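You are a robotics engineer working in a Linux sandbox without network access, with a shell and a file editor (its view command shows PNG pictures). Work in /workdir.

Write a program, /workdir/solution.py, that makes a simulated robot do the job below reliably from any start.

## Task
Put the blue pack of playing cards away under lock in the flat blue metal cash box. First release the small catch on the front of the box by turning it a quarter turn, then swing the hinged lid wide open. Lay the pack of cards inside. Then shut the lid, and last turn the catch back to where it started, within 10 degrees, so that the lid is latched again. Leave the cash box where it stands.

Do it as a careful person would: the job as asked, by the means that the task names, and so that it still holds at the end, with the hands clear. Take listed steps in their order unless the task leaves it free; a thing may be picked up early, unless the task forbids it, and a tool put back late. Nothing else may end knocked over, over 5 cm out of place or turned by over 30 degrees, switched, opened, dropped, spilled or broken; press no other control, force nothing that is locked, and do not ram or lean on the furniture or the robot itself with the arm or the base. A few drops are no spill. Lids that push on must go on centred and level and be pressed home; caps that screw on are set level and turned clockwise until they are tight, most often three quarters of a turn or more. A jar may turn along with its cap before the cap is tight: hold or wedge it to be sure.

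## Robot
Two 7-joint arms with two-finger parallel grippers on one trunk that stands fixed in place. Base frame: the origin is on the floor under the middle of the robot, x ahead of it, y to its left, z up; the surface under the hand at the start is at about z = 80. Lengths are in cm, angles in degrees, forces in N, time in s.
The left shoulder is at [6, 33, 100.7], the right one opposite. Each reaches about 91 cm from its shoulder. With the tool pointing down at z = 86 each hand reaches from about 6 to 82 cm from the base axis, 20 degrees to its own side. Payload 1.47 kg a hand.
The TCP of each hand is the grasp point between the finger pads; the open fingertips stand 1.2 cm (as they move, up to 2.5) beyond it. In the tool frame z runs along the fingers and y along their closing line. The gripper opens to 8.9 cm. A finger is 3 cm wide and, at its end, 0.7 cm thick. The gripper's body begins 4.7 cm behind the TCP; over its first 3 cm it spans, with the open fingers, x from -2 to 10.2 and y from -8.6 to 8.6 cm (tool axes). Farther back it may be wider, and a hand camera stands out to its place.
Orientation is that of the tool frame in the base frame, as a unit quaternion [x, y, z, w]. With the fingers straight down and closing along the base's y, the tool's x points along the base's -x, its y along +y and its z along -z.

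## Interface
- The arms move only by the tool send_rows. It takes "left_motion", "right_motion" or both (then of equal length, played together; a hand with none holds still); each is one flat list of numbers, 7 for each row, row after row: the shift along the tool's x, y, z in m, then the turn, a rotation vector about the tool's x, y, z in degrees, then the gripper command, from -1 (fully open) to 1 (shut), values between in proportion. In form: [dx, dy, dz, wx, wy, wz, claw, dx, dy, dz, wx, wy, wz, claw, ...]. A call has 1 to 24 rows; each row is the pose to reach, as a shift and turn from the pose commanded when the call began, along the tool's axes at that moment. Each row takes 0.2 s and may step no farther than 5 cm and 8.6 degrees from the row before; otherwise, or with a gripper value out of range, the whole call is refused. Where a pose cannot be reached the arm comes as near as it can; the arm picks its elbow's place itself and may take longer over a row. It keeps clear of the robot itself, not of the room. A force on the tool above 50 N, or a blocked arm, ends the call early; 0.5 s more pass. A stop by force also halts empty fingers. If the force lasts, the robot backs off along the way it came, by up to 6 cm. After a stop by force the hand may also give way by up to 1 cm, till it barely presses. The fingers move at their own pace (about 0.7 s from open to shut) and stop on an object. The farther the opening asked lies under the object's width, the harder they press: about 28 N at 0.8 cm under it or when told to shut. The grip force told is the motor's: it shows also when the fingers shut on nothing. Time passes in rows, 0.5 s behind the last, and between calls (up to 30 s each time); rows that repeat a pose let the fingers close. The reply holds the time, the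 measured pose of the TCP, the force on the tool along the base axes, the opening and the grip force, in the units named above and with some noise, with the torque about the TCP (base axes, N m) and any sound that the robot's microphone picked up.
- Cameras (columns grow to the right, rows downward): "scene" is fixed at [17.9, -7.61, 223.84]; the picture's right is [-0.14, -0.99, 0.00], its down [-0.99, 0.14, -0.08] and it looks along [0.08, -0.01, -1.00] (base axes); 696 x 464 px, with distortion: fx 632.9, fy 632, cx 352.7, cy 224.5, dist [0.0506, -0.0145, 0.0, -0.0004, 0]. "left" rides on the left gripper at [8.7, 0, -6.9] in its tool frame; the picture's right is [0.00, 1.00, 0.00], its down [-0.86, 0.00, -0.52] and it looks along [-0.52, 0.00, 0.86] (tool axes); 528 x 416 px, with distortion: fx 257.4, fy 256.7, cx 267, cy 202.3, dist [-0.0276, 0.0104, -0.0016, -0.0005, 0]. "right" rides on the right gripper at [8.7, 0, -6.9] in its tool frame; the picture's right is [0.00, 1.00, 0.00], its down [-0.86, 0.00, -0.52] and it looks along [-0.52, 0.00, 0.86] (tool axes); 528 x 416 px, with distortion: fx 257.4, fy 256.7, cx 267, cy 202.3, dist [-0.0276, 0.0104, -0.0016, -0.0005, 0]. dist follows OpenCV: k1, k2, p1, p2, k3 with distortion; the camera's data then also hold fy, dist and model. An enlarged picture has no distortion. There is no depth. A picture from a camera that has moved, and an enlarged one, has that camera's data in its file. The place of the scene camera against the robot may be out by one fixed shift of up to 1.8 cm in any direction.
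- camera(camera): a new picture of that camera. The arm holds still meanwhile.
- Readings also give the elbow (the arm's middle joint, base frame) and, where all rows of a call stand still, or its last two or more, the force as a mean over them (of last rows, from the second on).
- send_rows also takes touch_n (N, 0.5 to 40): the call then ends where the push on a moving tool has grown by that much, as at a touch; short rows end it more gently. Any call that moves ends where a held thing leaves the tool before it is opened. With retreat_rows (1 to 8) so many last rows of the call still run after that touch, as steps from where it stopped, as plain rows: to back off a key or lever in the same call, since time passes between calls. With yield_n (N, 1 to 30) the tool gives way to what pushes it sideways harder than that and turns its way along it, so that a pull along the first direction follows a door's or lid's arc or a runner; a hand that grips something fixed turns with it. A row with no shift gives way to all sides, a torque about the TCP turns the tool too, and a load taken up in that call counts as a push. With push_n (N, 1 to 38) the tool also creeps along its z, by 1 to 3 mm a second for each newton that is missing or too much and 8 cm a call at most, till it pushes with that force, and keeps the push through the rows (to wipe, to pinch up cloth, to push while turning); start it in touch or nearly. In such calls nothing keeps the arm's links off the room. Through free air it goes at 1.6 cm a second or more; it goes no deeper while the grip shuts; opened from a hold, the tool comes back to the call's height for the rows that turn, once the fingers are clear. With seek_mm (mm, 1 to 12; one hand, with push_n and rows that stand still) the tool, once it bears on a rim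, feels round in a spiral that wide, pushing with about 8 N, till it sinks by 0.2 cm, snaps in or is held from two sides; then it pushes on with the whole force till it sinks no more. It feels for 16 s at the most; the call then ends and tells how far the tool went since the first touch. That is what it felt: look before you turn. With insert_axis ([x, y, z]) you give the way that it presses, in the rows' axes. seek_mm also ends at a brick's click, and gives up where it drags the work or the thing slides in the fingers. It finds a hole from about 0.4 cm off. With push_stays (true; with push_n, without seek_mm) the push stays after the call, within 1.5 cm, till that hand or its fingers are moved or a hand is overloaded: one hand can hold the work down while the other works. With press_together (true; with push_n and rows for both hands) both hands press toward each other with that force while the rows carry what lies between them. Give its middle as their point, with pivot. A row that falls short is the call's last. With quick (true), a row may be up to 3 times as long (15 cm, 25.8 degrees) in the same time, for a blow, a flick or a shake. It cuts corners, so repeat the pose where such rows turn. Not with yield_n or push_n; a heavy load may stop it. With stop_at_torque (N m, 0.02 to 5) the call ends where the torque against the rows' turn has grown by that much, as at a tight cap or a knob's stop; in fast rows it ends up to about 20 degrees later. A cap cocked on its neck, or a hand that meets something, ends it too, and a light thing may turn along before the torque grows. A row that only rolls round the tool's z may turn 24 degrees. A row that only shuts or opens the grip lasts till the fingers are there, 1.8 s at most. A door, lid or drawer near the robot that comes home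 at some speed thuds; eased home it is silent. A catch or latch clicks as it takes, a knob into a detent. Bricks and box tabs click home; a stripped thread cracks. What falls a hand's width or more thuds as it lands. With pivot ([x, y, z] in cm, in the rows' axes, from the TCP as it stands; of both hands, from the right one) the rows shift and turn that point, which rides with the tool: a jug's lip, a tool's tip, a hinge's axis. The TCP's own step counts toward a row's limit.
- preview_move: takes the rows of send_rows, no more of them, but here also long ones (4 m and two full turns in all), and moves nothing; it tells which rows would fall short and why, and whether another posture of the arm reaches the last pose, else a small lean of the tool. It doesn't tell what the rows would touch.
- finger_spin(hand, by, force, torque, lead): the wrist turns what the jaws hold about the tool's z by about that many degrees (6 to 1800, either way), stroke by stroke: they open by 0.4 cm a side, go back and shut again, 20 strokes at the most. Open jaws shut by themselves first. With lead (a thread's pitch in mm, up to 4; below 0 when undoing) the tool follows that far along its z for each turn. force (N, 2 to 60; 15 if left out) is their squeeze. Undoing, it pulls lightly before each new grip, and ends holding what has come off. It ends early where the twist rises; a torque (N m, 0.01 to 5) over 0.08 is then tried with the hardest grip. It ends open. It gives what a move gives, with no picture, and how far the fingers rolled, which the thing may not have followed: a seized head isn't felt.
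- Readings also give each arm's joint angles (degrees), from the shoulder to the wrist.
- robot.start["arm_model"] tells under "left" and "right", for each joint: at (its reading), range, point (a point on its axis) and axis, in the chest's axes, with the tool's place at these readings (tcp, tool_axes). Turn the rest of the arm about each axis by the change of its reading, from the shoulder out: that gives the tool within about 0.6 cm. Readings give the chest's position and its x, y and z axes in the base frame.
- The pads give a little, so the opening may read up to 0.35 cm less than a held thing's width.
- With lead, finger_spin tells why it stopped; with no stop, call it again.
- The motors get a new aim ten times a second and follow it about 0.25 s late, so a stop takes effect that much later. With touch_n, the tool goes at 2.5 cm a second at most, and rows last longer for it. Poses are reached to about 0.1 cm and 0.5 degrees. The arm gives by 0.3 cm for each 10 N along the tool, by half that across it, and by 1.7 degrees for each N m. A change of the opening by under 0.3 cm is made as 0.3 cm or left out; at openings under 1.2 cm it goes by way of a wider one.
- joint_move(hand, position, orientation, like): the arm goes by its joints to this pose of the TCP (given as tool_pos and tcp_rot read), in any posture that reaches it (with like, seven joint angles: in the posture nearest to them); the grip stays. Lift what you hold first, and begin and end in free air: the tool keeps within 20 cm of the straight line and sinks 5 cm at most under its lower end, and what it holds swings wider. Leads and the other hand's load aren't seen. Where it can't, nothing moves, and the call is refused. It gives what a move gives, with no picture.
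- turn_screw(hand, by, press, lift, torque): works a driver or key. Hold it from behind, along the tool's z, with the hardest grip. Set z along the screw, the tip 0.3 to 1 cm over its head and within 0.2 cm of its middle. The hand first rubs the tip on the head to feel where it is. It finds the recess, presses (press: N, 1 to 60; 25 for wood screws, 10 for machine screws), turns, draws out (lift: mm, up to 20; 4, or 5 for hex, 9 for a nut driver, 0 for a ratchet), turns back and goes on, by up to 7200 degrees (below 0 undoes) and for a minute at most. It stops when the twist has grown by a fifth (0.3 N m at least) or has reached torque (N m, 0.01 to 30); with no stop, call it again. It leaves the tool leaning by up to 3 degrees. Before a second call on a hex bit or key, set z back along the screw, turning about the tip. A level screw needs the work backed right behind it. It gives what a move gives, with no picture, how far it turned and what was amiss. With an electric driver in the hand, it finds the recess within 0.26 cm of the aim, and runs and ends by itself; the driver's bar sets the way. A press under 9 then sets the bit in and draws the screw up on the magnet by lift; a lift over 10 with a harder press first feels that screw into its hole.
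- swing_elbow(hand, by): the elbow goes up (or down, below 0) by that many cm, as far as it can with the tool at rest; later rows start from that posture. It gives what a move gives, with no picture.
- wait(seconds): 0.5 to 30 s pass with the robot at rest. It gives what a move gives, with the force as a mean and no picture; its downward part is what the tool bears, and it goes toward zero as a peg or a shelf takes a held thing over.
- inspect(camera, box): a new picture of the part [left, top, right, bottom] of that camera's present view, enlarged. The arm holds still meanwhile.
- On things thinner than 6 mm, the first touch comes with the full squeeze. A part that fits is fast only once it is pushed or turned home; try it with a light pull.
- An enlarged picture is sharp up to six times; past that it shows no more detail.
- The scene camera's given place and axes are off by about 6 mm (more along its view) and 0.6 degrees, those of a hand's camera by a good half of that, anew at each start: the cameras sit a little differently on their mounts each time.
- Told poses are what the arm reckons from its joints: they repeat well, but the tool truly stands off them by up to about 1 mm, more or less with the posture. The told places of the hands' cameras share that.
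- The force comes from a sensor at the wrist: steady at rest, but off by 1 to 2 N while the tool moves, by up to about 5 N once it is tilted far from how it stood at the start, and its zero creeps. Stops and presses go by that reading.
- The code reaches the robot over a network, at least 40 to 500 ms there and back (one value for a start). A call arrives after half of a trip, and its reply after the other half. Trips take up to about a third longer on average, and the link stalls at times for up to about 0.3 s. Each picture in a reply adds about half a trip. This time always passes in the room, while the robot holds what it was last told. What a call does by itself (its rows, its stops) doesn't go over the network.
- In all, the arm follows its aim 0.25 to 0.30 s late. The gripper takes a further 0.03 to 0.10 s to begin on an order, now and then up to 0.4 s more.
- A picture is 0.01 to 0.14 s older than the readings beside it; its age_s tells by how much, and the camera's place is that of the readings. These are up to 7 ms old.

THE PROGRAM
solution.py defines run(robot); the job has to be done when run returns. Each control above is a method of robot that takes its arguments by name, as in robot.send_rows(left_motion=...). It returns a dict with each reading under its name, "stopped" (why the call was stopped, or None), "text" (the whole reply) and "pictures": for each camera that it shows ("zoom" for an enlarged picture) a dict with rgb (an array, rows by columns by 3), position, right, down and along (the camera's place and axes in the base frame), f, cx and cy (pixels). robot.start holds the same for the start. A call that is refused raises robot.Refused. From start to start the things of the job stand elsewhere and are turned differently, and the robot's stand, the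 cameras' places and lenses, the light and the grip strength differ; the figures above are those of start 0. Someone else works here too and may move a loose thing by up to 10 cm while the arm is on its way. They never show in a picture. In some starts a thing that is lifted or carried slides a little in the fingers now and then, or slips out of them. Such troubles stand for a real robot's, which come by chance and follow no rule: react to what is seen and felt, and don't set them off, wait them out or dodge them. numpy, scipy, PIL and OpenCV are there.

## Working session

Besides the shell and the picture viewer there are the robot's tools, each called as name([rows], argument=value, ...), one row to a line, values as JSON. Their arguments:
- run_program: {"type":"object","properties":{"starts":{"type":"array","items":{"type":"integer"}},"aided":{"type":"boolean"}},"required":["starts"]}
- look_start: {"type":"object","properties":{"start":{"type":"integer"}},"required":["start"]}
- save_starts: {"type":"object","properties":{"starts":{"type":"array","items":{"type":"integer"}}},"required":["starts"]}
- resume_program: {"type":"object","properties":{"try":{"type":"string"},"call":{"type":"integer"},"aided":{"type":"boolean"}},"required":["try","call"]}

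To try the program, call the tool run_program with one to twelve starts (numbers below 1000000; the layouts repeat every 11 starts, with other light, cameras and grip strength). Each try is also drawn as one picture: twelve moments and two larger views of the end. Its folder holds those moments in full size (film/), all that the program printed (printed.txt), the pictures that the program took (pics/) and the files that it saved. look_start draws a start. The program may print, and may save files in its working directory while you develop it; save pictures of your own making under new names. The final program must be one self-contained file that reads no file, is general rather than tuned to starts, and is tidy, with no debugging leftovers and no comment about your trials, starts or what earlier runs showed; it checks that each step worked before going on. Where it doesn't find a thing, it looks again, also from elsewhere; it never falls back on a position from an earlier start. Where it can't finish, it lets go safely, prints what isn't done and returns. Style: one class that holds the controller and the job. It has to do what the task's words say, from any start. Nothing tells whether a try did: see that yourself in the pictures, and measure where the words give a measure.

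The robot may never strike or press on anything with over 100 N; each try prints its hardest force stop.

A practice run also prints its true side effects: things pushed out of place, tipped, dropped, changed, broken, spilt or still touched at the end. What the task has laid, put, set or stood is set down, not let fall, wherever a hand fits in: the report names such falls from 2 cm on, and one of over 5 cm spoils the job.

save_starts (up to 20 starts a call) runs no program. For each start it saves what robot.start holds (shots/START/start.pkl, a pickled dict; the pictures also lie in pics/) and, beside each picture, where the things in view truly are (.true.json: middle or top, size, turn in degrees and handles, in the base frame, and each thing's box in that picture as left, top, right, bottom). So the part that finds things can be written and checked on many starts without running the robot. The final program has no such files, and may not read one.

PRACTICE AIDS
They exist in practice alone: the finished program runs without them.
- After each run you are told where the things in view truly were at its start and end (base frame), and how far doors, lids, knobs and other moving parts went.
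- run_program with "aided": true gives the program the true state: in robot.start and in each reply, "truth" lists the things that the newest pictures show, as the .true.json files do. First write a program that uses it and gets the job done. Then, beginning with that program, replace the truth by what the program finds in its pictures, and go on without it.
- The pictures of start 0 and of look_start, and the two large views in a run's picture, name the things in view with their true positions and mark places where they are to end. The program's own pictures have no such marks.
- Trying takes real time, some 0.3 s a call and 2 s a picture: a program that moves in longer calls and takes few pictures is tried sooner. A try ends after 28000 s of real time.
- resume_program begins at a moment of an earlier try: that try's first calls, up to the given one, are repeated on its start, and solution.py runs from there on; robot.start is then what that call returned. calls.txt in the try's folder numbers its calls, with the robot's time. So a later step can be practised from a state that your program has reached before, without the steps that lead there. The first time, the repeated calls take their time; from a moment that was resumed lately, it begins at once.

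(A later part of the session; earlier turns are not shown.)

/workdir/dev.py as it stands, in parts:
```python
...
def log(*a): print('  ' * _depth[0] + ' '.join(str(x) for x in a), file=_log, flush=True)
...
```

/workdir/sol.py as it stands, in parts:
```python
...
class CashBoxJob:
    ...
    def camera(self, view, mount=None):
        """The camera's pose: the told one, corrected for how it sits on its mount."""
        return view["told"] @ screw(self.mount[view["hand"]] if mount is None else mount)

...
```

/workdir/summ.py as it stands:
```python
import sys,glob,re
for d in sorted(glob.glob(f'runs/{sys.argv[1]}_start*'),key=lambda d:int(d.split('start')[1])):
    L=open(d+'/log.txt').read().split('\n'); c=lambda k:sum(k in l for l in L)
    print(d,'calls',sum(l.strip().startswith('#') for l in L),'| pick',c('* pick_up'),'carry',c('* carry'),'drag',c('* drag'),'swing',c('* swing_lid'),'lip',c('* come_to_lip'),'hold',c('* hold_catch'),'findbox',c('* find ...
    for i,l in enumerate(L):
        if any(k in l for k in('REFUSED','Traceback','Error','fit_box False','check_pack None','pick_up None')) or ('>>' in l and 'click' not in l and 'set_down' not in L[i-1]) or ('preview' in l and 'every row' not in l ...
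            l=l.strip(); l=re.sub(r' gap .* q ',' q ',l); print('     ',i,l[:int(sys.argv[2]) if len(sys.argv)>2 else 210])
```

run_program(starts=[1,11,12,13,14,15,16,17,18,19,20,21], aided=true)

```text
start 1: the program ran to its end; ended at 331 s after 214 calls; force stops 0; side effects: none; picture: runs/015_start1/film.png
truly, at the start (base frame, cm): cash box catch middle [36.5, 8.1, 83.3], turned to 0.0 degrees (shut 0.0, open 90.0); cash box lid middle [44.6, 7.9, 87.5], turned to -0.0 degrees (shut 0.0, open 105.0); pack of cards middle [63.9, -1.9, 80.9], turned -96.0 degrees; cash box middle [45.3, 7.9, 82.6], turned -90.0 degrees; ball of jute twine middle [52.0, 42.0, 83.7], turned 90.0 degrees
truly, at the end (base frame, cm): cash box catch middle [36.3, 8.0, 83.3], turned to 0.3 degrees (shut 0.0, open 90.0); cash box lid middle [44.5, 7.9, 87.5], turned to -0.0 degrees (shut 0.0, open 105.0); ball of jute twine middle [52.0, 42.0, 83.7], turned 90.0 degrees; cash box middle [45.1, 7.9, 82.6], turned -90.0 degrees; box lid middle [69.0, -20.0, 89.7], turned 90.0 degrees
truly, parts that move: cash box catch turns from 0 (shut) to 90 (open) degrees: 0 at the start, 0 to 89.9 on the way, 0.3 at the end; cash box lid turns from 0 (shut) to 105 (open) degrees: -0 at the start, -0 to 105 on the way, -0 at the end; right stock cupboard door turns from 0 (shut) to 108 (open) degrees: 0 at the start, 0 to 0 on the way, 0 at the end; left stock cupboard door turns from 0 (shut) to 108 (open) degrees: 0 at the start, 0 to 0 on the way, 0 at the end
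The pack is locked away in the cash box.

start 11: the program ran to its end; ended at 285 s after 173 calls; force stops 0; side effects: none; picture: runs/015_start11/film.png
truly, at the start (base frame, cm): cash box catch middle [31.5, 7.0, 83.3], turned to 0.0 degrees (shut 0.0, open 90.0); cash box lid middle [39.6, 6.9, 87.5], turned to -0.0 degrees (shut 0.0, open 105.0); pack of cards middle [50.7, -23.7, 80.9], turned -99.0 degrees; cash box middle [40.3, 6.9, 82.6], turned -90.0 degrees; ball of jute twine middle [47.0, 42.0, 83.7], turned 90.0 degrees; box lid middle [64.0, -20.0, 89.7], turned 90.0 degrees
truly, at the end (base frame, cm): cash box catch middle [31.6, 7.3, 83.3], turned to 0.1 degrees (shut 0.0, open 90.0); cash box lid middle [39.8, 7.1, 87.5], turned to -0.0 degrees (shut 0.0, open 105.0); ball of jute twine middle [47.0, 42.0, 83.7], turned 90.0 degrees; box lid middle [64.0, -20.0, 89.7], turned 90.0 degrees; cash box middle [40.4, 7.1, 82.6], turned -90.0 degrees; toy car middle [63.0, 34.9, 83.1], turned 90.0 degrees; gift box middle [64.0, -20.0, 84.8], turned 90.0 degrees
truly, parts that move: cash box catch turns from 0 (shut) to 90 (open) degrees: 0 at the start, 0 to 90 on the way, 0.1 at the end; cash box lid turns from 0 (shut) to 105 (open) degrees: -0 at the start, -0 to 105 on the way, -0 at the end; right stock cupboard door turns from 0 (shut) to 108 (open) degrees: 0 at the start, 0 to 0 on the way, 0 at the end; left stock cupboard door turns from 0 (shut) to 108 (open) degrees: 0 at the start, 0 to 0 on the way, 0 at the end
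The pack is locked away in the cash box.

start 12: the program ran to its end; ended at 403 s after 252 calls; force stops 0; side effects: none; picture: runs/015_start12/film.png
truly, at the start (base frame, cm): cash box catch middle [36.5, 8.0, 83.3], turned to 0.0 degrees (shut 0.0, open 90.0); cash box lid middle [44.6, 7.9, 87.5], turned to -0.0 degrees (shut 0.0, open 105.0); pack of cards middle [63.9, -1.9, 80.9], turned -96.0 degrees; cash box middle [45.3, 7.9, 82.6], turned -90.0 degrees
truly, at the end (base frame, cm): cash box catch middle [36.4, 8.1, 82.8], turned to 90.0 degrees (shut 0.0, open 90.0); cash box lid middle [44.7, 7.8, 87.9], turned to 2.5 degrees (shut 0.0, open 105.0); pack of cards middle [46.3, -11.4, 80.9], turned -95.0 degrees; cash box middle [45.2, 7.8, 82.6], turned -90.0 degrees; box lid middle [69.0, -20.0, 89.7], turned 90.0 degrees; ball of jute twine middle [52.0, 42.0, 83.7], turned 90.0 degrees; gift box middle [69.0, -20.0, 84.8], turned 90.0 degrees
truly, parts that move: cash box catch turns from 0 (shut) to 90 (open) degrees: 0 at the start, 0 to 90 on the way, 90 at the end; cash box lid turns from 0 (shut) to 105 (open) degrees: -0 at the start, -0 to 5.3 on the way, 2.5 at the end; right stock cupboard door turns from 0 (shut) to 108 (open) degrees: 0 at the start, 0 to 0 on the way, 0 at the end; left stock cupboard door turns from 0 (shut) to 108 (open) degrees: 0 at the start, 0 to 0 on the way, 0 at the end
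Stopped: the pack could not be laid in the box. Not done: open the lid and lay the pack inside; shut the lid; turn the catch back.

start 13: the program ran to its end; ended at 317 s after 173 calls; force stops 0; side effects: none; picture: runs/015_start13/film.png
truly, at the start (base frame, cm): cash box catch middle [36.5, -0.8, 83.3], turned to 0.0 degrees (shut 0.0, open 90.0); cash box lid middle [44.6, -1.0, 87.5], turned to -0.0 degrees (shut 0.0, open 105.0); pack of cards middle [55.0, -23.2, 80.9], turned 33.0 degrees; cash box middle [45.3, -1.0, 82.6], turned -90.0 degrees
truly, at the end (base frame, cm): cash box catch middle [36.5, -1.0, 83.3], turned to 0.0 degrees (shut 0.0, open 90.0); cash box lid middle [44.6, -1.1, 87.5], turned to -0.0 degrees (shut 0.0, open 105.0); ball of jute twine middle [52.0, 42.0, 83.7], turned 90.0 degrees; box lid middle [69.0, -20.0, 89.7], turned 90.0 degrees; cash box middle [45.3, -1.1, 82.6], turned -90.0 degrees
truly, parts that move: cash box catch turns from 0 (shut) to 90 (open) degrees: 0 at the start, 0 to 90 on the way, 0 at the end; cash box lid turns from 0 (shut) to 105 (open) degrees: -0 at the start, -0 to 105 on the way, -0 at the end; right stock cupboard door turns from 0 (shut) to 108 (open) degrees: 0 at the start, 0 to 0 on the way, 0 at the end
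The pack is locked away in the cash box.

start 14: the program ran to its end; ended at 515 s after 308 calls; force stops 0; side effects: none; picture: runs/015_start14/film.png
truly, at the start (base frame, cm): cash box catch middle [36.5, 1.2, 83.3], turned to 0.0 degrees (shut 0.0, open 90.0); cash box lid middle [44.6, 1.0, 87.5], turned to -0.0 degrees (shut 0.0, open 105.0); pack of cards middle [55.6, -29.6, 80.9], turned -7.0 degrees; cash box middle [45.3, 1.0, 82.6], turned -90.0 degrees; ball of jute twine middle [52.0, 37.0, 83.7], turned 90.0 degrees
truly, at the end (base frame, cm): cash box catch middle [36.4, 1.3, 82.8], turned to 90.0 degrees (shut 0.0, open 90.0); cash box lid middle [44.7, 1.0, 87.9], turned to 2.5 degrees (shut 0.0, open 105.0); pack of cards middle [56.3, -22.2, 80.9], turned -8.0 degrees; box lid middle [69.0, -25.0, 89.7], turned 90.0 degrees; cash box middle [45.3, 1.0, 82.6], turned -90.0 degrees; ball of jute twine middle [52.0, 37.0, 83.7], turned 90.0 degrees; gift box middle [69.0, -25.0, 84.8], turned 90.0 degrees
truly, parts that move: cash box catch turns from 0 (shut) to 90 (open) degrees: 0 at the start, 0 to 90 on the way, 90 at the end; cash box lid turns from 0 (shut) to 105 (open) degrees: -0 at the start, -0 to 105 on the way, 2.5 at the end; right stock cupboard door turns from 0 (shut) to 108 (open) degrees: 0 at the start, 0 to 0 on the way, 0 at the end
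Stopped: the pack could not be laid in the box. Not done: open the lid and lay the pack inside; shut the lid; turn the catch back.

start 15: the program ran to its end; ended at 358 s after 205 calls; force stops 0; side effects: none; picture: runs/015_start15/film.png
truly, at the start (base frame, cm): cash box catch middle [37.2, 0.2, 83.3], turned to 0.0 degrees (shut 0.0, open 90.0); cash box lid middle [45.3, 0.3, 87.5], turned to -0.0 degrees (shut 0.0, open 105.0); pack of cards middle [63.6, -3.2, 80.9], turned 134.0 degrees
truly, at the end (base frame, cm): cash box catch middle [37.2, 0.1, 83.3], turned to 0.2 degrees (shut 0.0, open 90.0); cash box lid middle [45.3, 0.3, 87.5], turned to -0.0 degrees (shut 0.0, open 105.0); box lid middle [69.0, -20.0, 89.7], turned 90.0 degrees
truly, parts that move: cash box catch turns from 0 (shut) to 90 (open) degrees: 0 at the start, 0 to 90 on the way, 0.2 at the end; cash box lid turns from 0 (shut) to 105 (open) degrees: -0 at the start, -0 to 105 on the way, -0 at the end; right stock cupboard door turns from 0 (shut) to 108 (open) degrees: 0 at the start, 0 to 0 on the way, 0 at the end
The pack is locked away in the cash box.

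start 16: the program ran to its end; ended at 666 s after 327 calls; force stops 0; side effects: none; picture: runs/015_start16/film.png
truly, at the start (base frame, cm): cash box catch middle [41.5, 0.7, 83.3], turned to 0.0 degrees (shut 0.0, open 90.0); cash box lid middle [49.6, 0.6, 87.5], turned to -0.0 degrees (shut 0.0, open 105.0); pack of cards middle [60.1, -21.2, 80.9], turned 141.0 degrees; cash box middle [50.3, 0.6, 82.6], turned -90.0 degrees
truly, at the end (base frame, cm): cash box catch middle [41.3, 0.8, 83.3], turned to 0.4 degrees (shut 0.0, open 90.0); cash box lid middle [49.5, 0.6, 87.5], turned to -0.0 degrees (shut 0.0, open 105.0); ball of jute twine middle [57.0, 42.0, 83.7], turned 90.0 degrees
truly, parts that move: cash box catch turns from 0 (shut) to 90 (open) degrees: 0 at the start, 0 to 90 on the way, 0.4 at the end; cash box lid turns from 0 (shut) to 105 (open) degrees: -0 at the start, -0 to 105 on the way, -0 at the end; right stock cupboard door turns from 0 (shut) to 108 (open) degrees: 0 at the start, 0 to 0 on the way, 0 at the end
The pack is locked away in the cash box.

start 17: the program ran to its end; ended at 461 s after 274 calls; force stops 0; side effects: card deck was dropped, not set down; pack of cards was let fall 5 cm into its place; picture: runs/015_start17/film.png
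truly, at the start (base frame, cm): cash box catch middle [41.5, -6.0, 83.3], turned to 0.0 degrees (shut 0.0, open 90.0); cash box lid middle [49.6, -6.2, 87.5], turned to -0.0 degrees (shut 0.0, open 105.0); pack of cards middle [49.9, -27.5, 80.9], turned -137.0 degrees; cash box middle [50.3, -6.2, 82.6], turned -90.0 degrees
truly, at the end (base frame, cm): cash box catch middle [41.5, -5.9, 82.8], turned to 90.0 degrees (shut 0.0, open 90.0); cash box lid middle [49.7, -6.2, 87.9], turned to 2.4 degrees (shut 0.0, open 105.0); pack of cards middle [48.2, -22.8, 80.9], turned -89.0 degrees; cash box middle [50.3, -6.2, 82.6], turned -90.0 degrees; box lid middle [74.0, -25.0, 89.7], turned 90.0 degrees; ball of jute twine middle [57.0, 37.0, 83.7], turned 90.0 degrees
truly, parts that move: cash box catch turns from 0 (shut) to 90 (open) degrees: 0 at the start, 0 to 90 on the way, 90 at the end; cash box lid turns from 0 (shut) to 105 (open) degrees: -0 at the start, -0 to 105 on the way, 2.4 at the end; right stock cupboard door turns from 0 (shut) to 108 (open) degrees: 0 at the start, 0 to 0 on the way, 0 at the end
Stopped: the pack could not be laid in the box. Not done: open the lid and lay the pack inside; shut the lid; turn the catch back.

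start 18: the program ran to its end; ended at 374 s after 226 calls; force stops 0; side effects: none; picture: runs/015_start18/film.png
truly, at the start (base frame, cm): cash box catch middle [36.5, 1.7, 83.3], turned to 0.0 degrees (shut 0.0, open 90.0); cash box lid middle [44.6, 1.5, 87.5], turned to -0.0 degrees (shut 0.0, open 105.0); pack of cards middle [52.7, -18.0, 80.9], turned 3.0 degrees; cash box middle [45.3, 1.5, 82.6], turned -90.0 degrees
truly, at the end (base frame, cm): cash box catch middle [36.6, 1.6, 83.3], turned to 0.1 degrees (shut 0.0, open 90.0); cash box lid middle [44.7, 1.5, 87.5], turned to -0.0 degrees (shut 0.0, open 105.0); ball of jute twine middle [52.0, 42.0, 83.7], turned 90.0 degrees; box lid middle [69.0, -20.0, 89.7], turned 90.0 degrees; cash box middle [45.4, 1.5, 82.6], turned -90.0 degrees
truly, parts that move: cash box catch turns from 0 (shut) to 90 (open) degrees: 0 at the start, 0 to 90 on the way, 0.1 at the end; cash box lid turns from 0 (shut) to 105 (open) degrees: -0 at the start, -0 to 105 on the way, -0 at the end; right stock cupboard door turns from 0 (shut) to 108 (open) degrees: 0 at the start, 0 to 0 on the way, 0 at the end
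The pack is locked away in the cash box.

start 19: the program ran to its end; ended at 788 s after 369 calls; force stops 0; side effects: none; picture: runs/015_start19/film.png
truly, at the start (base frame, cm): cash box catch middle [36.5, 5.4, 83.3], turned to 0.0 degrees (shut 0.0, open 90.0); cash box lid middle [44.6, 5.3, 87.5], turned to -0.0 degrees (shut 0.0, open 105.0); pack of cards middle [49.8, -13.8, 80.9], turned 164.0 degrees; cash box middle [45.3, 5.3, 82.6], turned -90.0 degrees; box lid middle [69.0, -15.0, 89.7], turned 90.0 degrees
truly, at the end (base frame, cm): cash box catch middle [36.4, 5.5, 82.8], turned to 89.9 degrees (shut 0.0, open 90.0); cash box lid middle [58.0, 5.3, 93.4], turned to 105.0 degrees (shut 0.0, open 105.0); pack of cards middle [50.2, -13.8, 80.9], turned 165.0 degrees; cash box top [45.0, 5.2, 80.4], turned -90.0 degrees; box lid middle [69.0, -15.0, 89.7], turned 90.0 degrees; cash box middle [45.3, 5.2, 82.6], turned -90.0 degrees; gift box middle [69.0, -15.0, 84.8], turned 90.0 degrees; ball of jute twine middle [52.0, 47.0, 83.7], turned 90.0 degrees
truly, parts that move: cash box catch turns from 0 (shut) to 90 (open) degrees: 0 at the start, 0 to 89.9 on the way, 89.9 at the end; cash box lid turns from 0 (shut) to 105 (open) degrees: -0 at the start, -0 to 105 on the way, 105 at the end; right stock cupboard door turns from 0 (shut) to 108 (open) degrees: 0 at the start, 0 to 0 on the way, 0 at the end
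Stopped: the pack could not be laid in the box. Not done: open the lid and lay the pack inside; shut the lid; turn the catch back.

start 20: the program ran to its end; ended at 315 s after 179 calls; force stops 0; side effects: none; picture: runs/015_start20/film.png
truly, at the start (base frame, cm): cash box catch middle [31.5, -2.7, 83.3], turned to 0.0 degrees (shut 0.0, open 90.0); cash box lid middle [39.6, -2.9, 87.5], turned to -0.0 degrees (shut 0.0, open 105.0); pack of cards middle [46.0, -22.1, 80.9], turned -161.0 degrees; cash box middle [40.3, -2.9, 82.6], turned -90.0 degrees; box lid middle [64.0, -25.0, 89.7], turned 90.0 degrees; ball of jute twine middle [47.0, 37.0, 83.7], turned 90.0 degrees; toy car middle [63.0, 25.1, 83.1], turned 90.0 degrees
truly, at the end (base frame, cm): cash box catch middle [31.5, -2.8, 83.3], turned to 0.0 degrees (shut 0.0, open 90.0); cash box lid middle [39.6, -2.9, 87.5], turned to -0.0 degrees (shut 0.0, open 105.0); ball of jute twine middle [47.0, 37.0, 83.7], turned 90.0 degrees; box lid middle [64.0, -25.0, 89.7], turned 90.0 degrees; toy car middle [63.0, 25.1, 83.1], turned 90.0 degrees; cash box middle [40.3, -2.9, 82.6], turned -90.0 degrees; gift box middle [64.0, -25.0, 84.8], turned 90.0 degrees
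truly, parts that move: cash box catch turns from 0 (shut) to 90 (open) degrees: 0 at the start, 0 to 90 on the way, 0 at the end; cash box lid turns from 0 (shut) to 105 (open) degrees: -0 at the start, -0 to 105 on the way, -0 at the end; right stock cupboard door turns from 0 (shut) to 108 (open) degrees: 0 at the start, 0 to 0 on the way, 0 at the end
The pack is locked away in the cash box.

start 21: the program ran to its end; ended at 318 s after 170 calls; force stops 0; side effects: none; picture: runs/015_start21/film.png
truly, at the start (base frame, cm): cash box catch middle [36.5, 2.9, 83.3], turned to 0.0 degrees (shut 0.0, open 90.0); cash box lid middle [44.6, 2.8, 87.5], turned to -0.0 degrees (shut 0.0, open 105.0); pack of cards middle [45.7, -23.2, 80.9], turned -44.0 degrees; cash box middle [45.3, 2.8, 82.6], turned -90.0 degrees; box lid middle [69.0, -20.0, 89.7], turned 90.0 degrees
truly, at the end (base frame, cm): cash box catch middle [36.5, 2.9, 83.3], turned to 0.0 degrees (shut 0.0, open 90.0); cash box lid middle [44.6, 2.8, 87.5], turned to -0.0 degrees (shut 0.0, open 105.0); ball of jute twine middle [52.0, 42.0, 83.7], turned 90.0 degrees; box lid middle [69.0, -20.0, 89.7], turned 90.0 degrees; cash box middle [45.3, 2.8, 82.6], turned -90.0 degrees
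truly, parts that move: cash box catch turns from 0 (shut) to 90 (open) degrees: 0 at the start, 0 to 90 on the way, 0 at the end; cash box lid turns from 0 (shut) to 105 (open) degrees: -0 at the start, -0 to 105 on the way, -0 at the end; right stock cupboard door turns from 0 (shut) to 108 (open) degrees: 0 at the start, 0 to 0 on the way, 0 at the end
The pack is locked away in the cash box.
```

```bash
cd /workdir; python summ.py 015 150 | cut -c1-170 | awk '!/^ /{c=0} {c++; if(c<=7) print}'
```

```text
runs/015_start1 calls 214 | pick 2 carry 2 drag 0 swing 2 lip 2 hold 2 findbox 1 fitfail 0 click 1 | ['41.5']
      108 #72 preview right hand would fall short: row 21, 22, 23, 24 (row 21: joint 7 at its end (1 is at the shoulder); short by 0.2 cm and 125.0 degrees; ano
      110 #73 preview right hand would fall short: row 21, 22, 23, 24 (row 21: joint 7 at its end (1 is at the shoulder); short by 0.2 cm and 125.0 degrees; ano
      112 #74 preview right hand would fall short: row 4 (row 4: the arm is stretched; short by 1.0 cm and 1.0 degrees; another posture of the arm reaches the l
      114 #75 preview right hand would fall short: row 5, 6 (row 5: the arm is stretched; short by 2.2 cm and 2.0 degrees; another posture of the arm reaches th
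      116 #76 preview right hand would fall short: row 21, 22, 23, 24 (row 21: joint 7 at its end (1 is at the shoulder); short by 0.5 cm and 129.0 degrees; ano
      118 #77 preview right hand would fall short: row 21, 22, 23, 24 (row 21: joint 7 at its end (1 is at the shoulder); short by 0.2 cm and 122.0 degrees; ano
runs/015_start11 calls 173 | pick 1 carry 1 drag 0 swing 2 lip 2 hold 2 findbox 1 fitfail 0 click 1 | ['41.5']
runs/015_start12 calls 252 | pick 12 carry 1 drag 0 swing 0 lip 0 hold 1 findbox 1 fitfail 0 click 0 | ['41.5']
      108 #72 preview right hand would fall short: row 21, 22, 23, 24 (row 21: joint 7 at its end (1 is at the shoulder); short by 0.2 cm and 124.0 degrees; ano
      110 #73 preview right hand would fall short: row 21, 22, 23, 24 (row 21: joint 7 at its end (1 is at the shoulder); short by 0.2 cm and 124.0 degrees; ano
      112 #74 preview right hand would fall short: row 5, 6 (row 5: the arm is stretched; short by 2.3 cm and 2.0 degrees; another posture of the arm reaches th
      114 #75 preview right hand would fall short: row 21, 22, 23, 24 (row 21: joint 7 at its end (1 is at the shoulder); short by 0.2 cm and 121.0 degrees; ano
      116 #76 preview right hand would fall short: row 4 (row 4: the arm is stretched; short by 0.9 cm and 1.0 degrees; another posture of the arm reaches the l
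      118 #77 preview right hand would fall short: row 5, 6 (row 5: the arm is stretched; short by 2.3 cm and 2.0 degrees; another posture of the arm reaches th
runs/015_start13 calls 173 | pick 1 carry 1 drag 0 swing 2 lip 2 hold 2 findbox 1 fitfail 0 click 1 | ['41.5']
      187 #114 send_ r 14 [43.41, -1.06, 82.79] F [-0.2, 0.7, 0.4] q [69, 15, -29, 125, 9, 38, -146] >>["stopped in row 14 (right hand): the force on the tool c
runs/015_start14 calls 308 | pick 10 carry 4 drag 0 swing 2 lip 2 hold 1 findbox 1 fitfail 0 click 0 | ['41.5']
runs/015_start15 calls 205 | pick 2 carry 2 drag 0 swing 2 lip 2 hold 2 findbox 1 fitfail 0 click 1 | ['41.0']
runs/015_start16 calls 327 | pick 7 carry 6 drag 0 swing 2 lip 2 hold 2 findbox 1 fitfail 0 click 1 | ['41.0']
runs/015_start17 calls 274 | pick 10 carry 1 drag 0 swing 2 lip 2 hold 1 findbox 1 fitfail 0 click 0 | ['41.0']
      177 #110 send_ r 16 [52.32, -19.42, 89.27] F [0.6, -0.6, 0.4] q [71, 13, -57, 120, 14, 53, -141] >>['stopped in row 8 (right hand): the held thing left th
runs/015_start18 calls 226 | pick 3 carry 3 drag 0 swing 2 lip 2 hold 2 findbox 1 fitfail 0 click 1 | ['41.5']
      152 #98 preview right hand would fall short: row 15, 16, 17, 18, 19, 20, 21, 22, 23, 24 (row 15: joint 7 at its end (1 is at the shoulder); short by 0.1 c
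      184 #113 send_ r 15 [44.98, -15.05, 89.73] F [-0.3, -0.6, -0.4] q [52, -9, -31, 141, 10, 37, -55] >>['stopped in row 4 (right hand): the held thing left t
      237 #139 send_ r 5 [45.0, -19.19, 88.6] F [-0.5, 0.1, 0.1] q [35, -4, -16, 136, -1, 48, -67] >>['stopped in row 5 (right hand): the held thing left the to
      300 #169 send_ r 14 [47.02, 1.29, 83.09] F [-0.5, -0.4, -0.9] q [47, 20, -6, 115, 0, 40, -138] >>["stopped in row 14 (right hand): the force on the tool c
runs/015_start19 calls 369 | pick 11 carry 11 drag 0 swing 1 lip 1 hold 1 findbox 1 fitfail 0 click 0 | ['41.5']
      302 #173 preview right hand would fall short: row 14, 15, 16, 17, 18, 19, 20, 21, 22, 23, 24 (row 14: joint 7 at its end (1 is at the shoulder); short by 
      554 #299 preview right hand would fall short: row 14, 15, 16, 17, 18, 19, 20, 21, 22, 23, 24 (row 14: joint 7 at its end (1 is at the shoulder); short by 
      606 #325 preview right hand would fall short: row 14, 15, 16, 17, 18, 19, 20, 21, 22, 23, 24 (row 14: joint 7 at its end (1 is at the shoulder); short by 
      658 #351 preview right hand would fall short: row 14, 15, 16, 17, 18, 19, 20, 21, 22, 23, 24 (row 14: joint 2, 7 at its end (1 is at the shoulder); short 
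runs/015_start20 calls 179 | pick 1 carry 1 drag 0 swing 2 lip 2 hold 2 findbox 1 fitfail 1 click 1 | ['41.0']
      13 = fit_box False [ 0.   0.  82.9  0.   0. ] truth [31.6, -2.9, 82.9] -90.0 -0.0 catch 0.0 {'left': array([0., 0., 0., 0., 0., 0.]), 'right': array([0.,
runs/015_start21 calls 170 | pick 1 carry 1 drag 0 swing 2 lip 2 hold 2 findbox 1 fitfail 0 click 1 | ['41.5']
      182 #112 send_ r 14 [45.54, 2.69, 83.02] F [0.1, 0.0, 0.1] q [36, 20, 6, 115, -7, 42, -132] >>["stopped in row 14 (right hand): the force on the tool chan
      185 #114 send_ r 8 [45.52, 2.71, 83.01] F [0.2, -0.2, 0.6] q [36, 20, 6, 115, -7, 42, -132] >>["stopped in row 3 (right hand): the force on the tool chang
      186 #115 send_ r 8 [45.51, 2.71, 83.01] F [0.3, 0.2, 0.6] q [36, 20, 6, 115, -7, 42, -132] >>["stopped in row 3 (right hand): the force on the tool change
```

```bash
cd /workdir && cat > lg.py <<'EOF'
import sys,re
L=open(f'runs/{sys.argv[1]}/log.txt').read().split('\n'); a,b=int(sys.argv[2]),int(sys.argv[3]); brief=len(sys.argv)>4
for i,l in enumerate(L):
    if a<=i<b and not any(k in l for k in ('* park',' camera ','= spot_pack','= fit_pack')):
        if brief and l.strip().startswith('#') and '>>' not in l: continue
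        l=re.sub(r'np\.\w+','',l.strip()); l=re.sub(r' q \[.*?\]','',l); l=re.sub(r' +',' ',l); print(i,l[:190])
EOF
grep -n "find_pack" runs/015_start17/log.txt | head -3; python lg.py 015_start17 110 420 b | grep -v fit_box | head -90
```

```text
80:* find_pack
101:= find_pack [right,<[ 49.94 -27.62  81.81] yaw -137.2 tilt 0.0>] (10.7s) ('truth', [49.9, -27.5, 80.9], -137.0, 0)
128:* find_pack
115 = come_to_lip True (0.2s)
119 * sweep_lid 104.50
127 * find_pack
148 = find_pack [right,<[ 49.95 -27.63 81.82] yaw -137.1 tilt 0.0>] (5.1s) ('truth', [49.9, -27.5, 80.9], -137.0, 0)
149 = grasps [[<[ 51.85 -29.68 82.18] yaw 132.9 tilt 0.0>,8.90],[<[ 50.97 -28.73 82.18] yaw 132.9 tilt 0.0>,7.80]..82] (0.0s)
150 * pick_up right <[ 49.95 -27.63 81.82] yaw -137.1 tilt 0.0> [[<[ 51.85 -29.68 82.18] yaw 132.9 tilt 0.0>,8.90],[<[ 50.97 -28.73 82.18] yaw 132.9 tilt 0.0>,7.80]..82]
151 = route [<[ 43.24 -27.88 97.36] yaw 179.9 tilt 2.1>,<[ 51.85 -29.68 97.3 ] yaw 132.9 tilt 0.0>] (0.0s)
156 * check_pack right <[ 49.95 -27.63 81.82] yaw -137.1 tilt 0.0> [1,1,0.05,0.50,0.50,5]
159 = check_pack <[ 49.96 -27.67 81.81] yaw -137.2 tilt 0.0> (0.1s) ('truth', [49.9, -27.5, 80.9], -137.0, 0)
161 * check_pack right <[ 49.95 -27.63 81.82] yaw -137.1 tilt 0.0> [1,1,0.05,0.50,0.50,5]
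164 = check_pack <[ 49.96 -27.69 81.82] yaw -137.2 tilt 0.1> (0.1s) ('truth', [49.9, -27.5, 80.9], -137.0, 0)
167 = pick_up <[2.8 0. 0.36] yaw -90.0 tilt 0.0> (0.2s)
168 * carry right <[2.8 0. 0.36] yaw -90.0 tilt 0.0>
169 = resting_places [<[50.17 -6.34 82.05] yaw -104.9 tilt 0.0>,<[50.17 -6.34 82.05] yaw -89.9 tilt 0.0>..13] (0.1s)
170 = route [<[ 51.84 -29.71 89.3 ] yaw 132.7 tilt 0.4>,<[52.87 -7.05 89.26] yaw 165.1 tilt 0.0>] (0.0s)
173 * check_pack right <[ 49.95 -27.67 88.94] yaw -137.3 tilt 0.4> [0.20,2,1,15,2,2]
176 = check_pack <[ 50.15 -27.94 88.71] yaw -136.4 tilt 2.1> (0.1s) ('truth', [49.9, -27.5, 88.1], -137.0, 0)
177 #110 send_ r 16 [52.32, -19.42, 89.27] F [0.6, -0.6, 0.4] gap 5.64 >>['stopped in row 8 (right hand): the held thing left the tool; the commanded pose is now the measured one']
178 * set_down right
180 * rise right
182 = route [<[ 52.27 -19.38 95.31] yaw 147.7 tilt 0.2>,<[ 45.57 -19.42 95.3 ] yaw 180.0 tilt 0.0>] (0.0s)
185 * find_pack
206 = find_pack [right,<[ 48.19 -22.94 81.9 ] yaw -89.0 tilt 0.0>] (5.4s) ('truth', [48.2, -22.8, 80.9], -89.0, 0)
207 = grasps [] (0.0s)
208 * swing_lid 2.40
209 * come_to_lip arr(20,)
224 = come_to_lip True (0.3s)
228 * sweep_lid 3.00
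236 * find_pack
257 = find_pack [right,<[ 48.26 -22.93 81.83] yaw -88.9 tilt 0.0>] (9.7s) ('truth', [48.2, -22.8, 80.9], -89.0, 0)
258 = grasps [] (0.1s)
259 = grasps [] (0.1s)
260 * pick_up right <[ 48.26 -22.93 81.83] yaw -88.9 tilt 0.0> []
261 * rise right
263 = route [<[ 41.74 -23.05 95.36] yaw -179.9 tilt 2.0>,<[ 41.78 -23.09 95.3 ] yaw 180.0 tilt 0.0>] (0.0s)
266 * find_pack
287 = find_pack [right,<[ 48.24 -22.93 81.85] yaw -88.9 tilt 0.0>] (10.0s) ('truth', [48.2, -22.8, 80.9], -89.0, 0)
288 = grasps [] (0.0s)
289 = grasps [] (0.1s)
290 * pick_up right <[ 48.24 -22.93 81.85] yaw -88.9 tilt 0.0> []
291 * rise right
293 = route [<[ 41.77 -23.07 95.38] yaw -179.9 tilt 2.3>,<[ 41.81 -23.01 95.3 ] yaw 180.0 tilt 0.0>] (0.0s)
296 * find_pack
317 = find_pack [right,<[ 48.24 -22.95 81.86] yaw -88.9 tilt 0.0>] (10.3s) ('truth', [48.2, -22.8, 80.9], -89.0, 0)
318 = grasps [] (0.1s)
319 = grasps [] (0.1s)
320 * pick_up right <[ 48.24 -22.95 81.86] yaw -88.9 tilt 0.0> []
321 * rise right
323 = route [<[ 41.79 -23.03 95.35] yaw -179.8 tilt 2.1>,<[ 41.82 -23.08 95.3 ] yaw 180.0 tilt 0.0>] (0.0s)
326 * find_pack
347 = find_pack [right,<[ 48.23 -22.94 81.85] yaw -89.1 tilt 0.0>] (9.7s) ('truth', [48.2, -22.8, 80.9], -89.0, 0)
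348 = grasps [] (0.1s)
349 = grasps [] (0.1s)
350 * pick_up right <[ 48.23 -22.94 81.85] yaw -89.1 tilt 0.0> []
351 * rise right
353 = route [<[ 41.77 -23.05 95.37] yaw -179.8 tilt 2.1>,<[ 41.8 -23.07 95.3 ] yaw 180.0 tilt 0.0>] (0.0s)
356 * find_pack
377 = find_pack [right,<[ 48.25 -22.92 81.85] yaw -88.9 tilt 0.0>] (10.4s) ('truth', [48.2, -22.8, 80.9], -89.0, 0)
378 = grasps [] (0.1s)
379 = grasps [] (0.1s)
380 * pick_up right <[ 48.25 -22.92 81.85] yaw -88.9 tilt 0.0> []
381 * rise right
383 = route [<[ 41.66 -23.02 95.36] yaw -179.7 tilt 2.1>,<[ 41.67 -23.02 95.3 ] yaw 180.0 tilt 0.0>] (0.0s)
386 * find_pack
407 = find_pack [right,<[ 48.21 -22.94 81.87] yaw -89.0 tilt 0.0>] (10.3s) ('truth', [48.2, -22.8, 80.9], -89.0, 0)
408 = grasps [] (0.1s)
409 = grasps [] (0.0s)
410 * pick_up right <[ 48.21 -22.94 81.87] yaw -89.0 tilt 0.0> []
411 * rise right
413 = route [<[ 41.75 -23.09 95.35] yaw 179.9 tilt 1.9>,<[ 41.77 -23.1 95.3 ] yaw 180.0 tilt 0.0>] (0.0s)
416 * find_pack
```

```bash
cd /workdir && python lg.py 015_start19 145 260 | grep -v fit_box | cut -c1-170 | grep -v "^[0-9]* #.*\] F .* gap 8.8"
```

```text
148 = find_pack [right,<[ 49.89 -13.91 81.94] yaw 163.8 tilt 0.0>] (5.3s) ('truth', [49.8, -13.8, 80.9], 164.0, 0)
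149 = grasps [[<[ 49.3 -15.93 82.79] yaw 73.8 tilt 30.0>,8.90],[<[ 49.8 -14.21 82.63] yaw -106.2 tilt 15.0>,8.90]..52] (0.1s)
150 * pick_up right <[ 49.89 -13.91 81.94] yaw 163.8 tilt 0.0> [[<[ 49.3 -15.93 82.79] yaw 73.8 tilt 30.0>,8.90],[<[ 49.8 -14.21 82.63] yaw -106.2 tilt 15.0>,8.90]..52]
151 = route [<[ 43.53 -14.1 97.48] yaw -179.8 tilt 2.0>,<[ 49.3 -15.93 97.98] yaw 73.8 tilt 30.0>] (0.0s)
152 #98 preview every row is in reach
156 * check_pack right <[ 49.89 -13.91 81.94] yaw 163.8 tilt 0.0> [1,1,0.05,0.50,0.50,5]
159 = check_pack <[ 49.8 -13.96 81.93] yaw 164.0 tilt 0.0> (0.1s) ('truth', [49.8, -13.8, 80.9], 164.0, 0)
161 * check_pack right <[ 49.89 -13.91 81.94] yaw 163.8 tilt 0.0> [1,1,0.05,0.50,0.50,5]
164 = check_pack <[ 49.79 -13.96 81.93] yaw 163.9 tilt 0.1> (0.1s) ('truth', [49.8, -13.8, 80.9], 164.0, 0)
166 #106 send_ r 2 [49.22, -16.02, 82.87] F [-0.1, 0.2, 0.2] gap 6.6
167 = pick_up <[ 1.39 -0. 1.78] yaw -90.0 tilt 30.0> (0.3s)
168 * carry right <[ 1.39 -0. 1.78] yaw -90.0 tilt 30.0>
169 = resting_places [] (0.1s)
170 #107 send_ r 2 [49.22, -16.02, 82.87] F [-0.4, 0.5, 0.3] gap 7.85
171 * rise right
172 #108 send_ r 4 [49.14, -16.08, 96.12] F [-0.6, 0.4, 0.0] gap 7.85
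173 = route [<[ 49.14 -16.08 96. ] yaw 73.6 tilt 29.6>,<[ 40.59 -16.02 95.4 ] yaw 180.0 tilt 0.0>] (0.0s)
174 #109 send_ r 24 [40.64, -16.12, 106.39] F [0.5, 0.8, -0.2] gap 7.85
175 #110 send_ r 1 [40.6, -16.06, 110.01] F [-0.1, 0.1, -0.9] gap 7.85
177 * find_pack
198 = find_pack [right,<[ 49.94 -13.91 81.94] yaw 163.9 tilt 0.0>] (5.7s) ('truth', [49.8, -13.8, 80.9], 164.0, 0)
199 = grasps [[<[ 49.36 -15.93 82.79] yaw 73.9 tilt 30.0>,8.90],[<[ 49.85 -14.21 82.63] yaw -106.1 tilt 15.0>,8.90]..52] (0.1s)
200 * pick_up right <[ 49.94 -13.91 81.94] yaw 163.9 tilt 0.0> [[<[ 49.36 -15.93 82.79] yaw 73.9 tilt 30.0>,8.90],[<[ 49.85 -14.21 82.63] yaw -106.1 tilt 15.0>,8.90]..52]
201 = route [<[ 43.47 -14.1 97.45] yaw 180.0 tilt 1.9>,<[ 49.36 -15.93 97.98] yaw 73.9 tilt 30.0>] (0.0s)
202 #123 preview every row is in reach
206 * check_pack right <[ 49.94 -13.91 81.94] yaw 163.9 tilt 0.0> [1,1,0.05,0.50,0.50,5]
209 = check_pack <[ 49.83 -13.96 81.94] yaw 164.0 tilt 0.0> (0.1s) ('truth', [49.8, -13.8, 80.9], 164.0, 0)
211 * check_pack right <[ 49.94 -13.91 81.94] yaw 163.9 tilt 0.0> [1,1,0.05,0.50,0.50,5]
214 = check_pack <[ 49.83 -13.95 81.93] yaw 164.1 tilt 0.0> (0.1s) ('truth', [49.8, -13.8, 80.9], 164.0, 0)
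216 #131 send_ r 2 [49.28, -15.94, 82.76] F [-0.6, 0.1, -0.2] gap 6.6
217 = pick_up <[1.39 0. 1.78] yaw -90.0 tilt 30.0> (0.3s)
218 * carry right <[1.39 0. 1.78] yaw -90.0 tilt 30.0>
219 = resting_places [] (0.1s)
220 #132 send_ r 2 [49.28, -15.94, 82.76] F [-0.5, 0.0, 0.1] gap 7.85
221 * rise right
222 #133 send_ r 4 [49.21, -16.05, 96.09] F [-0.3, -0.3, -0.7] gap 7.85
223 = route [<[ 49.21 -16.05 95.98] yaw 73.8 tilt 30.0>,<[ 40.59 -15.93 95.4 ] yaw 180.0 tilt 0.0>] (0.0s)
224 #134 send_ r 24 [40.54, -15.9, 106.45] F [-0.3, 0.2, -0.5] gap 7.85
225 #135 send_ r 1 [40.55, -15.9, 110.05] F [-0.2, 0.1, -0.6] gap 7.85
227 * find_pack
248 = find_pack [right,<[ 49.98 -13.87 81.95] yaw 164.0 tilt 0.0>] (5.7s) ('truth', [49.9, -13.8, 80.9], 164.0, 0)
249 = grasps [[<[ 49.41 -15.89 82.8 ] yaw 74.0 tilt 30.0>,8.90],[<[ 49.9 -14.17 82.63] yaw -106.0 tilt 15.0>,8.90]..52] (0.1s)
250 * pick_up right <[ 49.98 -13.87 81.95] yaw 164.0 tilt 0.0> [[<[ 49.41 -15.89 82.8 ] yaw 74.0 tilt 30.0>,8.90],[<[ 49.9 -14.17 82.63] yaw -106.0 tilt 15.0>,8.90]..52]
251 = route [<[ 43.46 -13.86 97.48] yaw -179.9 tilt 2.1>,<[ 49.41 -15.89 97.98] yaw 74.0 tilt 30.0>] (0.0s)
252 #148 preview every row is in reach
256 * check_pack right <[ 49.98 -13.87 81.95] yaw 164.0 tilt 0.0> [1,1,0.05,0.50,0.50,5]
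259 = check_pack <[ 49.89 -13.93 81.94] yaw 164.5 tilt 0.0> (0.1s) ('truth', [49.9, -13.8, 80.9], 164.0, 0)
```

```bash
cd /workdir && for s in 12 14 16 18; do echo == $s; python lg.py 015_start$s 100 700 b | grep -E "= find_pack|= pick_up|= resting|\* carry|left the tool|swing_lid|= grasps \[\]|check_pack None" | sed 's/; the commanded.*//' | cut -c1-140 | head -22; done
```

```text
== 12
103 = find_pack [right,<[63.93 -1.87 82.15] yaw -95.7 tilt 0.0>] (12.5s) ('truth', [63.9, -1.9, 80.9], -96.0, 0)
104 = grasps [] (0.1s)
135 = pick_up <[2.8 0. 0.36] yaw -90.0 tilt 0.0> (0.4s)
136 * carry right <[2.8 0. 0.36] yaw -90.0 tilt 0.0>
137 = resting_places [<[ 45.2 -15.12 82.14] yaw -120.1 tilt 0.0>,<[ 48.6 -15.12 82.14] yaw -120.1 tilt 0.0>..53] (0.1s)
145 #90 send_ r 17 [46.96, -13.09, 95.31] F [0.3, 0.2, 0.0] gap 5.64 >>['heard: thud', 'stopped in row 16 (right hand): the held thing left 
174 = find_pack [right,<[ 46.37 -11.36 82.06] yaw -95.2 tilt 0.0>] (8.8s) ('truth', [46.3, -11.4, 80.9], -95.0, 0)
175 = grasps [] (0.0s)
176 = grasps [] (0.0s)
204 = find_pack [right,<[ 46.32 -11.36 82.11] yaw -95.2 tilt 0.0>] (9.4s) ('truth', [46.3, -11.4, 80.9], -95.0, 0)
205 = grasps [] (0.0s)
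206 = grasps [] (0.0s)
234 = find_pack [right,<[ 46.35 -11.35 82.09] yaw -95.2 tilt 0.0>] (9.7s) ('truth', [46.3, -11.4, 80.9], -95.0, 0)
235 = grasps [] (0.0s)
236 = grasps [] (0.0s)
264 = find_pack [right,<[ 46.35 -11.38 82.09] yaw -95.2 tilt 0.0>] (10.1s) ('truth', [46.3, -11.4, 80.9], -95.0, 0)
265 = grasps [] (0.1s)
266 = grasps [] (0.0s)
294 = find_pack [right,<[ 46.36 -11.37 82.06] yaw -95.1 tilt 0.0>] (10.0s) ('truth', [46.3, -11.4, 80.9], -95.0, 0)
295 = grasps [] (0.1s)
296 = grasps [] (0.0s)
324 = find_pack [right,<[ 46.31 -11.38 82.14] yaw -95.2 tilt 0.0>] (10.1s) ('truth', [46.3, -11.4, 80.9], -95.0, 0)
== 14
101 = find_pack [right,<[ 55.61 -29.63 81.87] yaw -6.8 tilt 0.0>] (10.6s) ('truth', [55.6, -29.6, 80.9], -7.0, 0)
103 * swing_lid 105.00
149 = find_pack [right,<[ 55.64 -29.64 81.86] yaw -6.9 tilt 0.0>] (5.4s) ('truth', [55.6, -29.6, 80.9], -7.0, 0)
168 = pick_up <[ 2.52 -0. 2.43] yaw 90.0 tilt 30.0> (0.2s)
169 * carry right <[ 2.52 -0. 2.43] yaw 90.0 tilt 30.0>
170 = resting_places [] (0.1s)
198 = find_pack [right,<[ 55.66 -29.61 81.85] yaw -6.4 tilt 0.0>] (5.1s) ('truth', [55.7, -29.6, 80.9], -6.0, 0)
217 = pick_up <[2.52 0. 2.43] yaw 90.0 tilt 30.0> (0.3s)
218 * carry right <[2.52 0. 2.43] yaw 90.0 tilt 30.0>
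219 = resting_places [] (0.1s)
247 = find_pack [right,<[ 55.73 -29.61 81.88] yaw -6.3 tilt 0.0>] (5.2s) ('truth', [55.7, -29.5, 80.9], -6.0, 0)
266 = pick_up <[ 2.52 -0. 2.43] yaw 90.0 tilt 30.0> (0.3s)
267 * carry right <[ 2.52 -0. 2.43] yaw 90.0 tilt 30.0>
268 = resting_places [] (0.1s)
296 = find_pack [right,<[ 55.8 -29.63 81.85] yaw -6.1 tilt 0.0>] (5.7s) ('truth', [55.8, -29.6, 80.9], -6.0, 0)
315 = pick_up <[2.52 0. 2.43] yaw 90.0 tilt 30.0> (0.3s)
316 * carry right <[2.52 0. 2.43] yaw 90.0 tilt 30.0>
317 = resting_places [] (0.1s)
345 = find_pack [right,<[ 55.86 -29.62 81.88] yaw -5.8 tilt 0.0>] (5.7s) ('truth', [55.8, -29.6, 80.9], -6.0, 0)
387 = find_pack [right,<[ 56.33 -22.27 81.84] yaw -7.9 tilt 0.0>] (5.7s) ('truth', [56.3, -22.2, 80.9], -8.0, 0)
388 = grasps [] (0.0s)
389 * swing_lid 2.40
== 16
100 = find_pack [right,<[ 60.21 -21.19 81.91] yaw 141.6 tilt 0.0>] (10.6s) ('truth', [60.1, -21.2, 80.9], 141.0, 0)
102 * swing_lid 105.00
148 = find_pack [right,<[ 60.15 -21.16 81.97] yaw 141.5 tilt 0.0>] (5.1s) ('truth', [60.1, -21.2, 80.9], 141.0, 0)
168 = pick_up <[ 1.39 -0. 1.78] yaw -90.0 tilt 30.0> (0.3s)
169 * carry right <[ 1.39 -0. 1.78] yaw -90.0 tilt 30.0>
170 = resting_places [] (0.1s)
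199 = find_pack [right,<[ 60.17 -21.17 81.96] yaw 141.5 tilt 0.0>] (5.4s) ('truth', [60.1, -21.2, 80.9], 141.0, 0)
219 = pick_up <[2.52 0. 2.43] yaw -90.0 tilt 30.0> (0.3s)
220 * carry right <[2.52 0. 2.43] yaw -90.0 tilt 30.0>
221 = resting_places [] (0.1s)
250 = find_pack [right,<[ 60.17 -21.17 81.95] yaw 141.5 tilt 0.0>] (5.5s) ('truth', [60.1, -21.2, 80.9], 141.0, 0)
270 = pick_up <[2.52 0. 2.43] yaw -90.0 tilt 30.0> (0.3s)
271 * carry right <[2.52 0. 2.43] yaw -90.0 tilt 30.0>
272 = resting_places [] (0.1s)
301 = find_pack [right,<[ 60.26 -21.14 81.86] yaw 141.5 tilt 0.0>] (5.9s) ('truth', [60.1, -21.2, 80.9], 141.0, 0)
321 = pick_up <[2.52 0. 2.43] yaw -90.0 tilt 30.0> (0.3s)
322 * carry right <[2.52 0. 2.43] yaw -90.0 tilt 30.0>
323 = resting_places [] (0.1s)
352 = find_pack [right,<[ 60.26 -21.15 81.91] yaw 141.5 tilt 0.0>] (5.7s) ('truth', [60.2, -21.2, 80.9], 142.0, 0)
372 = pick_up <[2.52 0. 2.43] yaw -90.0 tilt 30.0> (0.4s)
373 * carry right <[2.52 0. 2.43] yaw -90.0 tilt 30.0>
374 = resting_places [] (0.1s)
== 18
100 = find_pack [right,<[ 52.76 -17.94 82.05] yaw 2.8 tilt 0.0>] (10.5s) ('truth', [52.7, -18.0, 80.9], 3.0, 0)
102 * swing_lid 105.00
148 = find_pack [right,<[ 52.77 -17.95 82.04] yaw 2.9 tilt 0.0>] (5.2s) ('truth', [52.7, -18.0, 80.9], 3.0, 0)
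169 = pick_up <[0.12 0. 0.74] yaw 90.0 tilt 15.0> (0.3s)
170 * carry right <[0.12 0. 0.74] yaw 90.0 tilt 15.0>
171 = resting_places [<[45. 1.4 82.23] yaw -90.2 tilt 0.0>,<[44.99 -1.6 82.23] yaw -90.2 tilt 0.0>..22] (0.0s)
184 #113 send_ r 15 [44.98, -15.05, 89.73] F [-0.3, -0.6, -0.4] gap 5.64 >>['stopped in row 4 (right hand): the held thing left the tool
213 = find_pack [right,<[ 45.24 -17.53 82.02] yaw -2.0 tilt 0.0>] (5.4s) ('truth', [45.2, -17.6, 80.9], -2.0, 0)
232 = pick_up <[ 1.5 -0. 0.36] yaw 90.0 tilt 0.0> (0.3s)
233 * carry right <[ 1.5 -0. 0.36] yaw 90.0 tilt 0.0>
234 = resting_places [<[45. 1.4 82.23] yaw 89.8 tilt 0.0>,<[44.99 -1.6 82.23] yaw 74.8 tilt 0.0>..12] (0.0s)
237 #139 send_ r 5 [45.0, -19.19, 88.6] F [-0.5, 0.1, 0.1] gap 5.64 >>['stopped in row 5 (right hand): the held thing left the tool
266 = find_pack [right,<[ 45.04 -17.59 82.01] yaw -2.2 tilt 0.0>] (5.6s) ('truth', [45.0, -17.6, 80.9], -2.0, 0)
285 = pick_up <[1.5 0. 0.36] yaw 90.0 tilt 0.0> (0.3s)
286 * carry right <[1.5 0. 0.36] yaw 90.0 tilt 0.0>
287 = resting_places [<[45. 1.4 82.23] yaw 89.8 tilt 0.0>,<[44.99 -1.6 82.23] yaw 74.8 tilt 0.0>..12] (0.0s)
330 = find_pack [right,<[45.54 1.36 82.52] yaw 89.5 tilt 0.0>] (5.8s) ('truth', [45.5, 1.3, 81.3], 90.0, 0)
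331 * swing_lid 0
```

```bash
cd /workdir
sed -n 108,113p runs/015_start17/calls.txt | cut -c1-150
cat > solution.py <<'EOF'
def run(robot):
    print(robot.start['text'][:200]); 
    for i in range(3):
        r=robot.camera(camera='right'); print(r.get('time'), [t for t in r['truth'] if 'pack' in t['name']] if isinstance(r['truth'],list) else r['truth'])
EOF
```

```text
108 174.4 s send_rows
109 174.5 s camera
110 176.8 s send_rows
111 178.1 s send_rows
112 179.1 s send_rows
113 181.8 s send_rows
```

resume_program(try="015_start17", call=110, aided=true)

```text
start 17: the program ran to its end; ended at 178 s after 3 calls; force stops 0; side effects: card deck was dropped, not set down; pack of cards was let fall 5 cm into its place; picture: runs/016_start17/film.png
truly, at the start (base frame, cm): cash box catch middle [41.5, -6.0, 83.3], turned to 0.0 degrees (shut 0.0, open 90.0); cash box lid middle [49.6, -6.2, 87.5], turned to -0.0 degrees (shut 0.0, open 105.0); pack of cards middle [49.9, -27.5, 80.9], turned -137.0 degrees; cash box middle [50.3, -6.2, 82.6], turned -90.0 degrees
truly, at the end (base frame, cm): cash box catch middle [41.4, -5.9, 82.8], turned to 90.0 degrees (shut 0.0, open 90.0); cash box lid middle [62.9, -6.2, 93.4], turned to 105.0 degrees (shut 0.0, open 105.0); pack of cards middle [48.2, -22.8, 80.9], turned -89.0 degrees; cash box top [49.9, -6.2, 80.4], turned -90.0 degrees; cash box middle [50.2, -6.2, 82.6], turned -90.0 degrees; box lid middle [74.0, -25.0, 89.7], turned 90.0 degrees; gift box middle [74.0, -25.0, 84.8], turned 90.0 degrees; ball of jute twine middle [57.0, 37.0, 83.7], turned 90.0 degrees
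truly, parts that move: cash box catch turns from 0 (shut) to 90 (open) degrees: 0 at the start, 0 to 90 on the way, 90 at the end; cash box lid turns from 0 (shut) to 105 (open) degrees: -0 at the start, -0 to 105 on the way, 105 at the end; right stock cupboard door turns from 0 (shut) to 108 (open) degrees: 0 at the start, 0 to 0 on the way, 0 at the end
time: 176.8
left_tool_pos: [36.0, 28.02, 115.98]
left_tcp_rot: [-0.001, 1.0, -0.001, 0.0]
left_wrist_force: [-0.3, 0.0, 0.0]
left_torque: [0.01, -0.05, 0.01]
left_finger_gap: 8.84
left_grip_force: 0.0
None [{'name': 'pack of cards', 'centre': [48.2, -22.8, 80.9], 'size': [6.6, 9.2, 1.9], 'yaw': -89.0, 'tilt': 0, 'foot_top_z': [80.0, 81.9]}]
None [{'name': 'pack of cards', 'centre': [48.2, -22.8, 80.9], 'size': [6.6, 9.2, 1.9], 'yaw': -89.0, 'tilt': 0, 'foot_top_z': [80.0, 81.9]}]
None [{'name': 'pack of cards', 'centre': [48.2, -22.8, 80.9], 'size': [6.6, 9.2, 1.9], 'yaw': -89.0, 'tilt': 0, 'foot_top_z': [80.0, 81.9]}]
```

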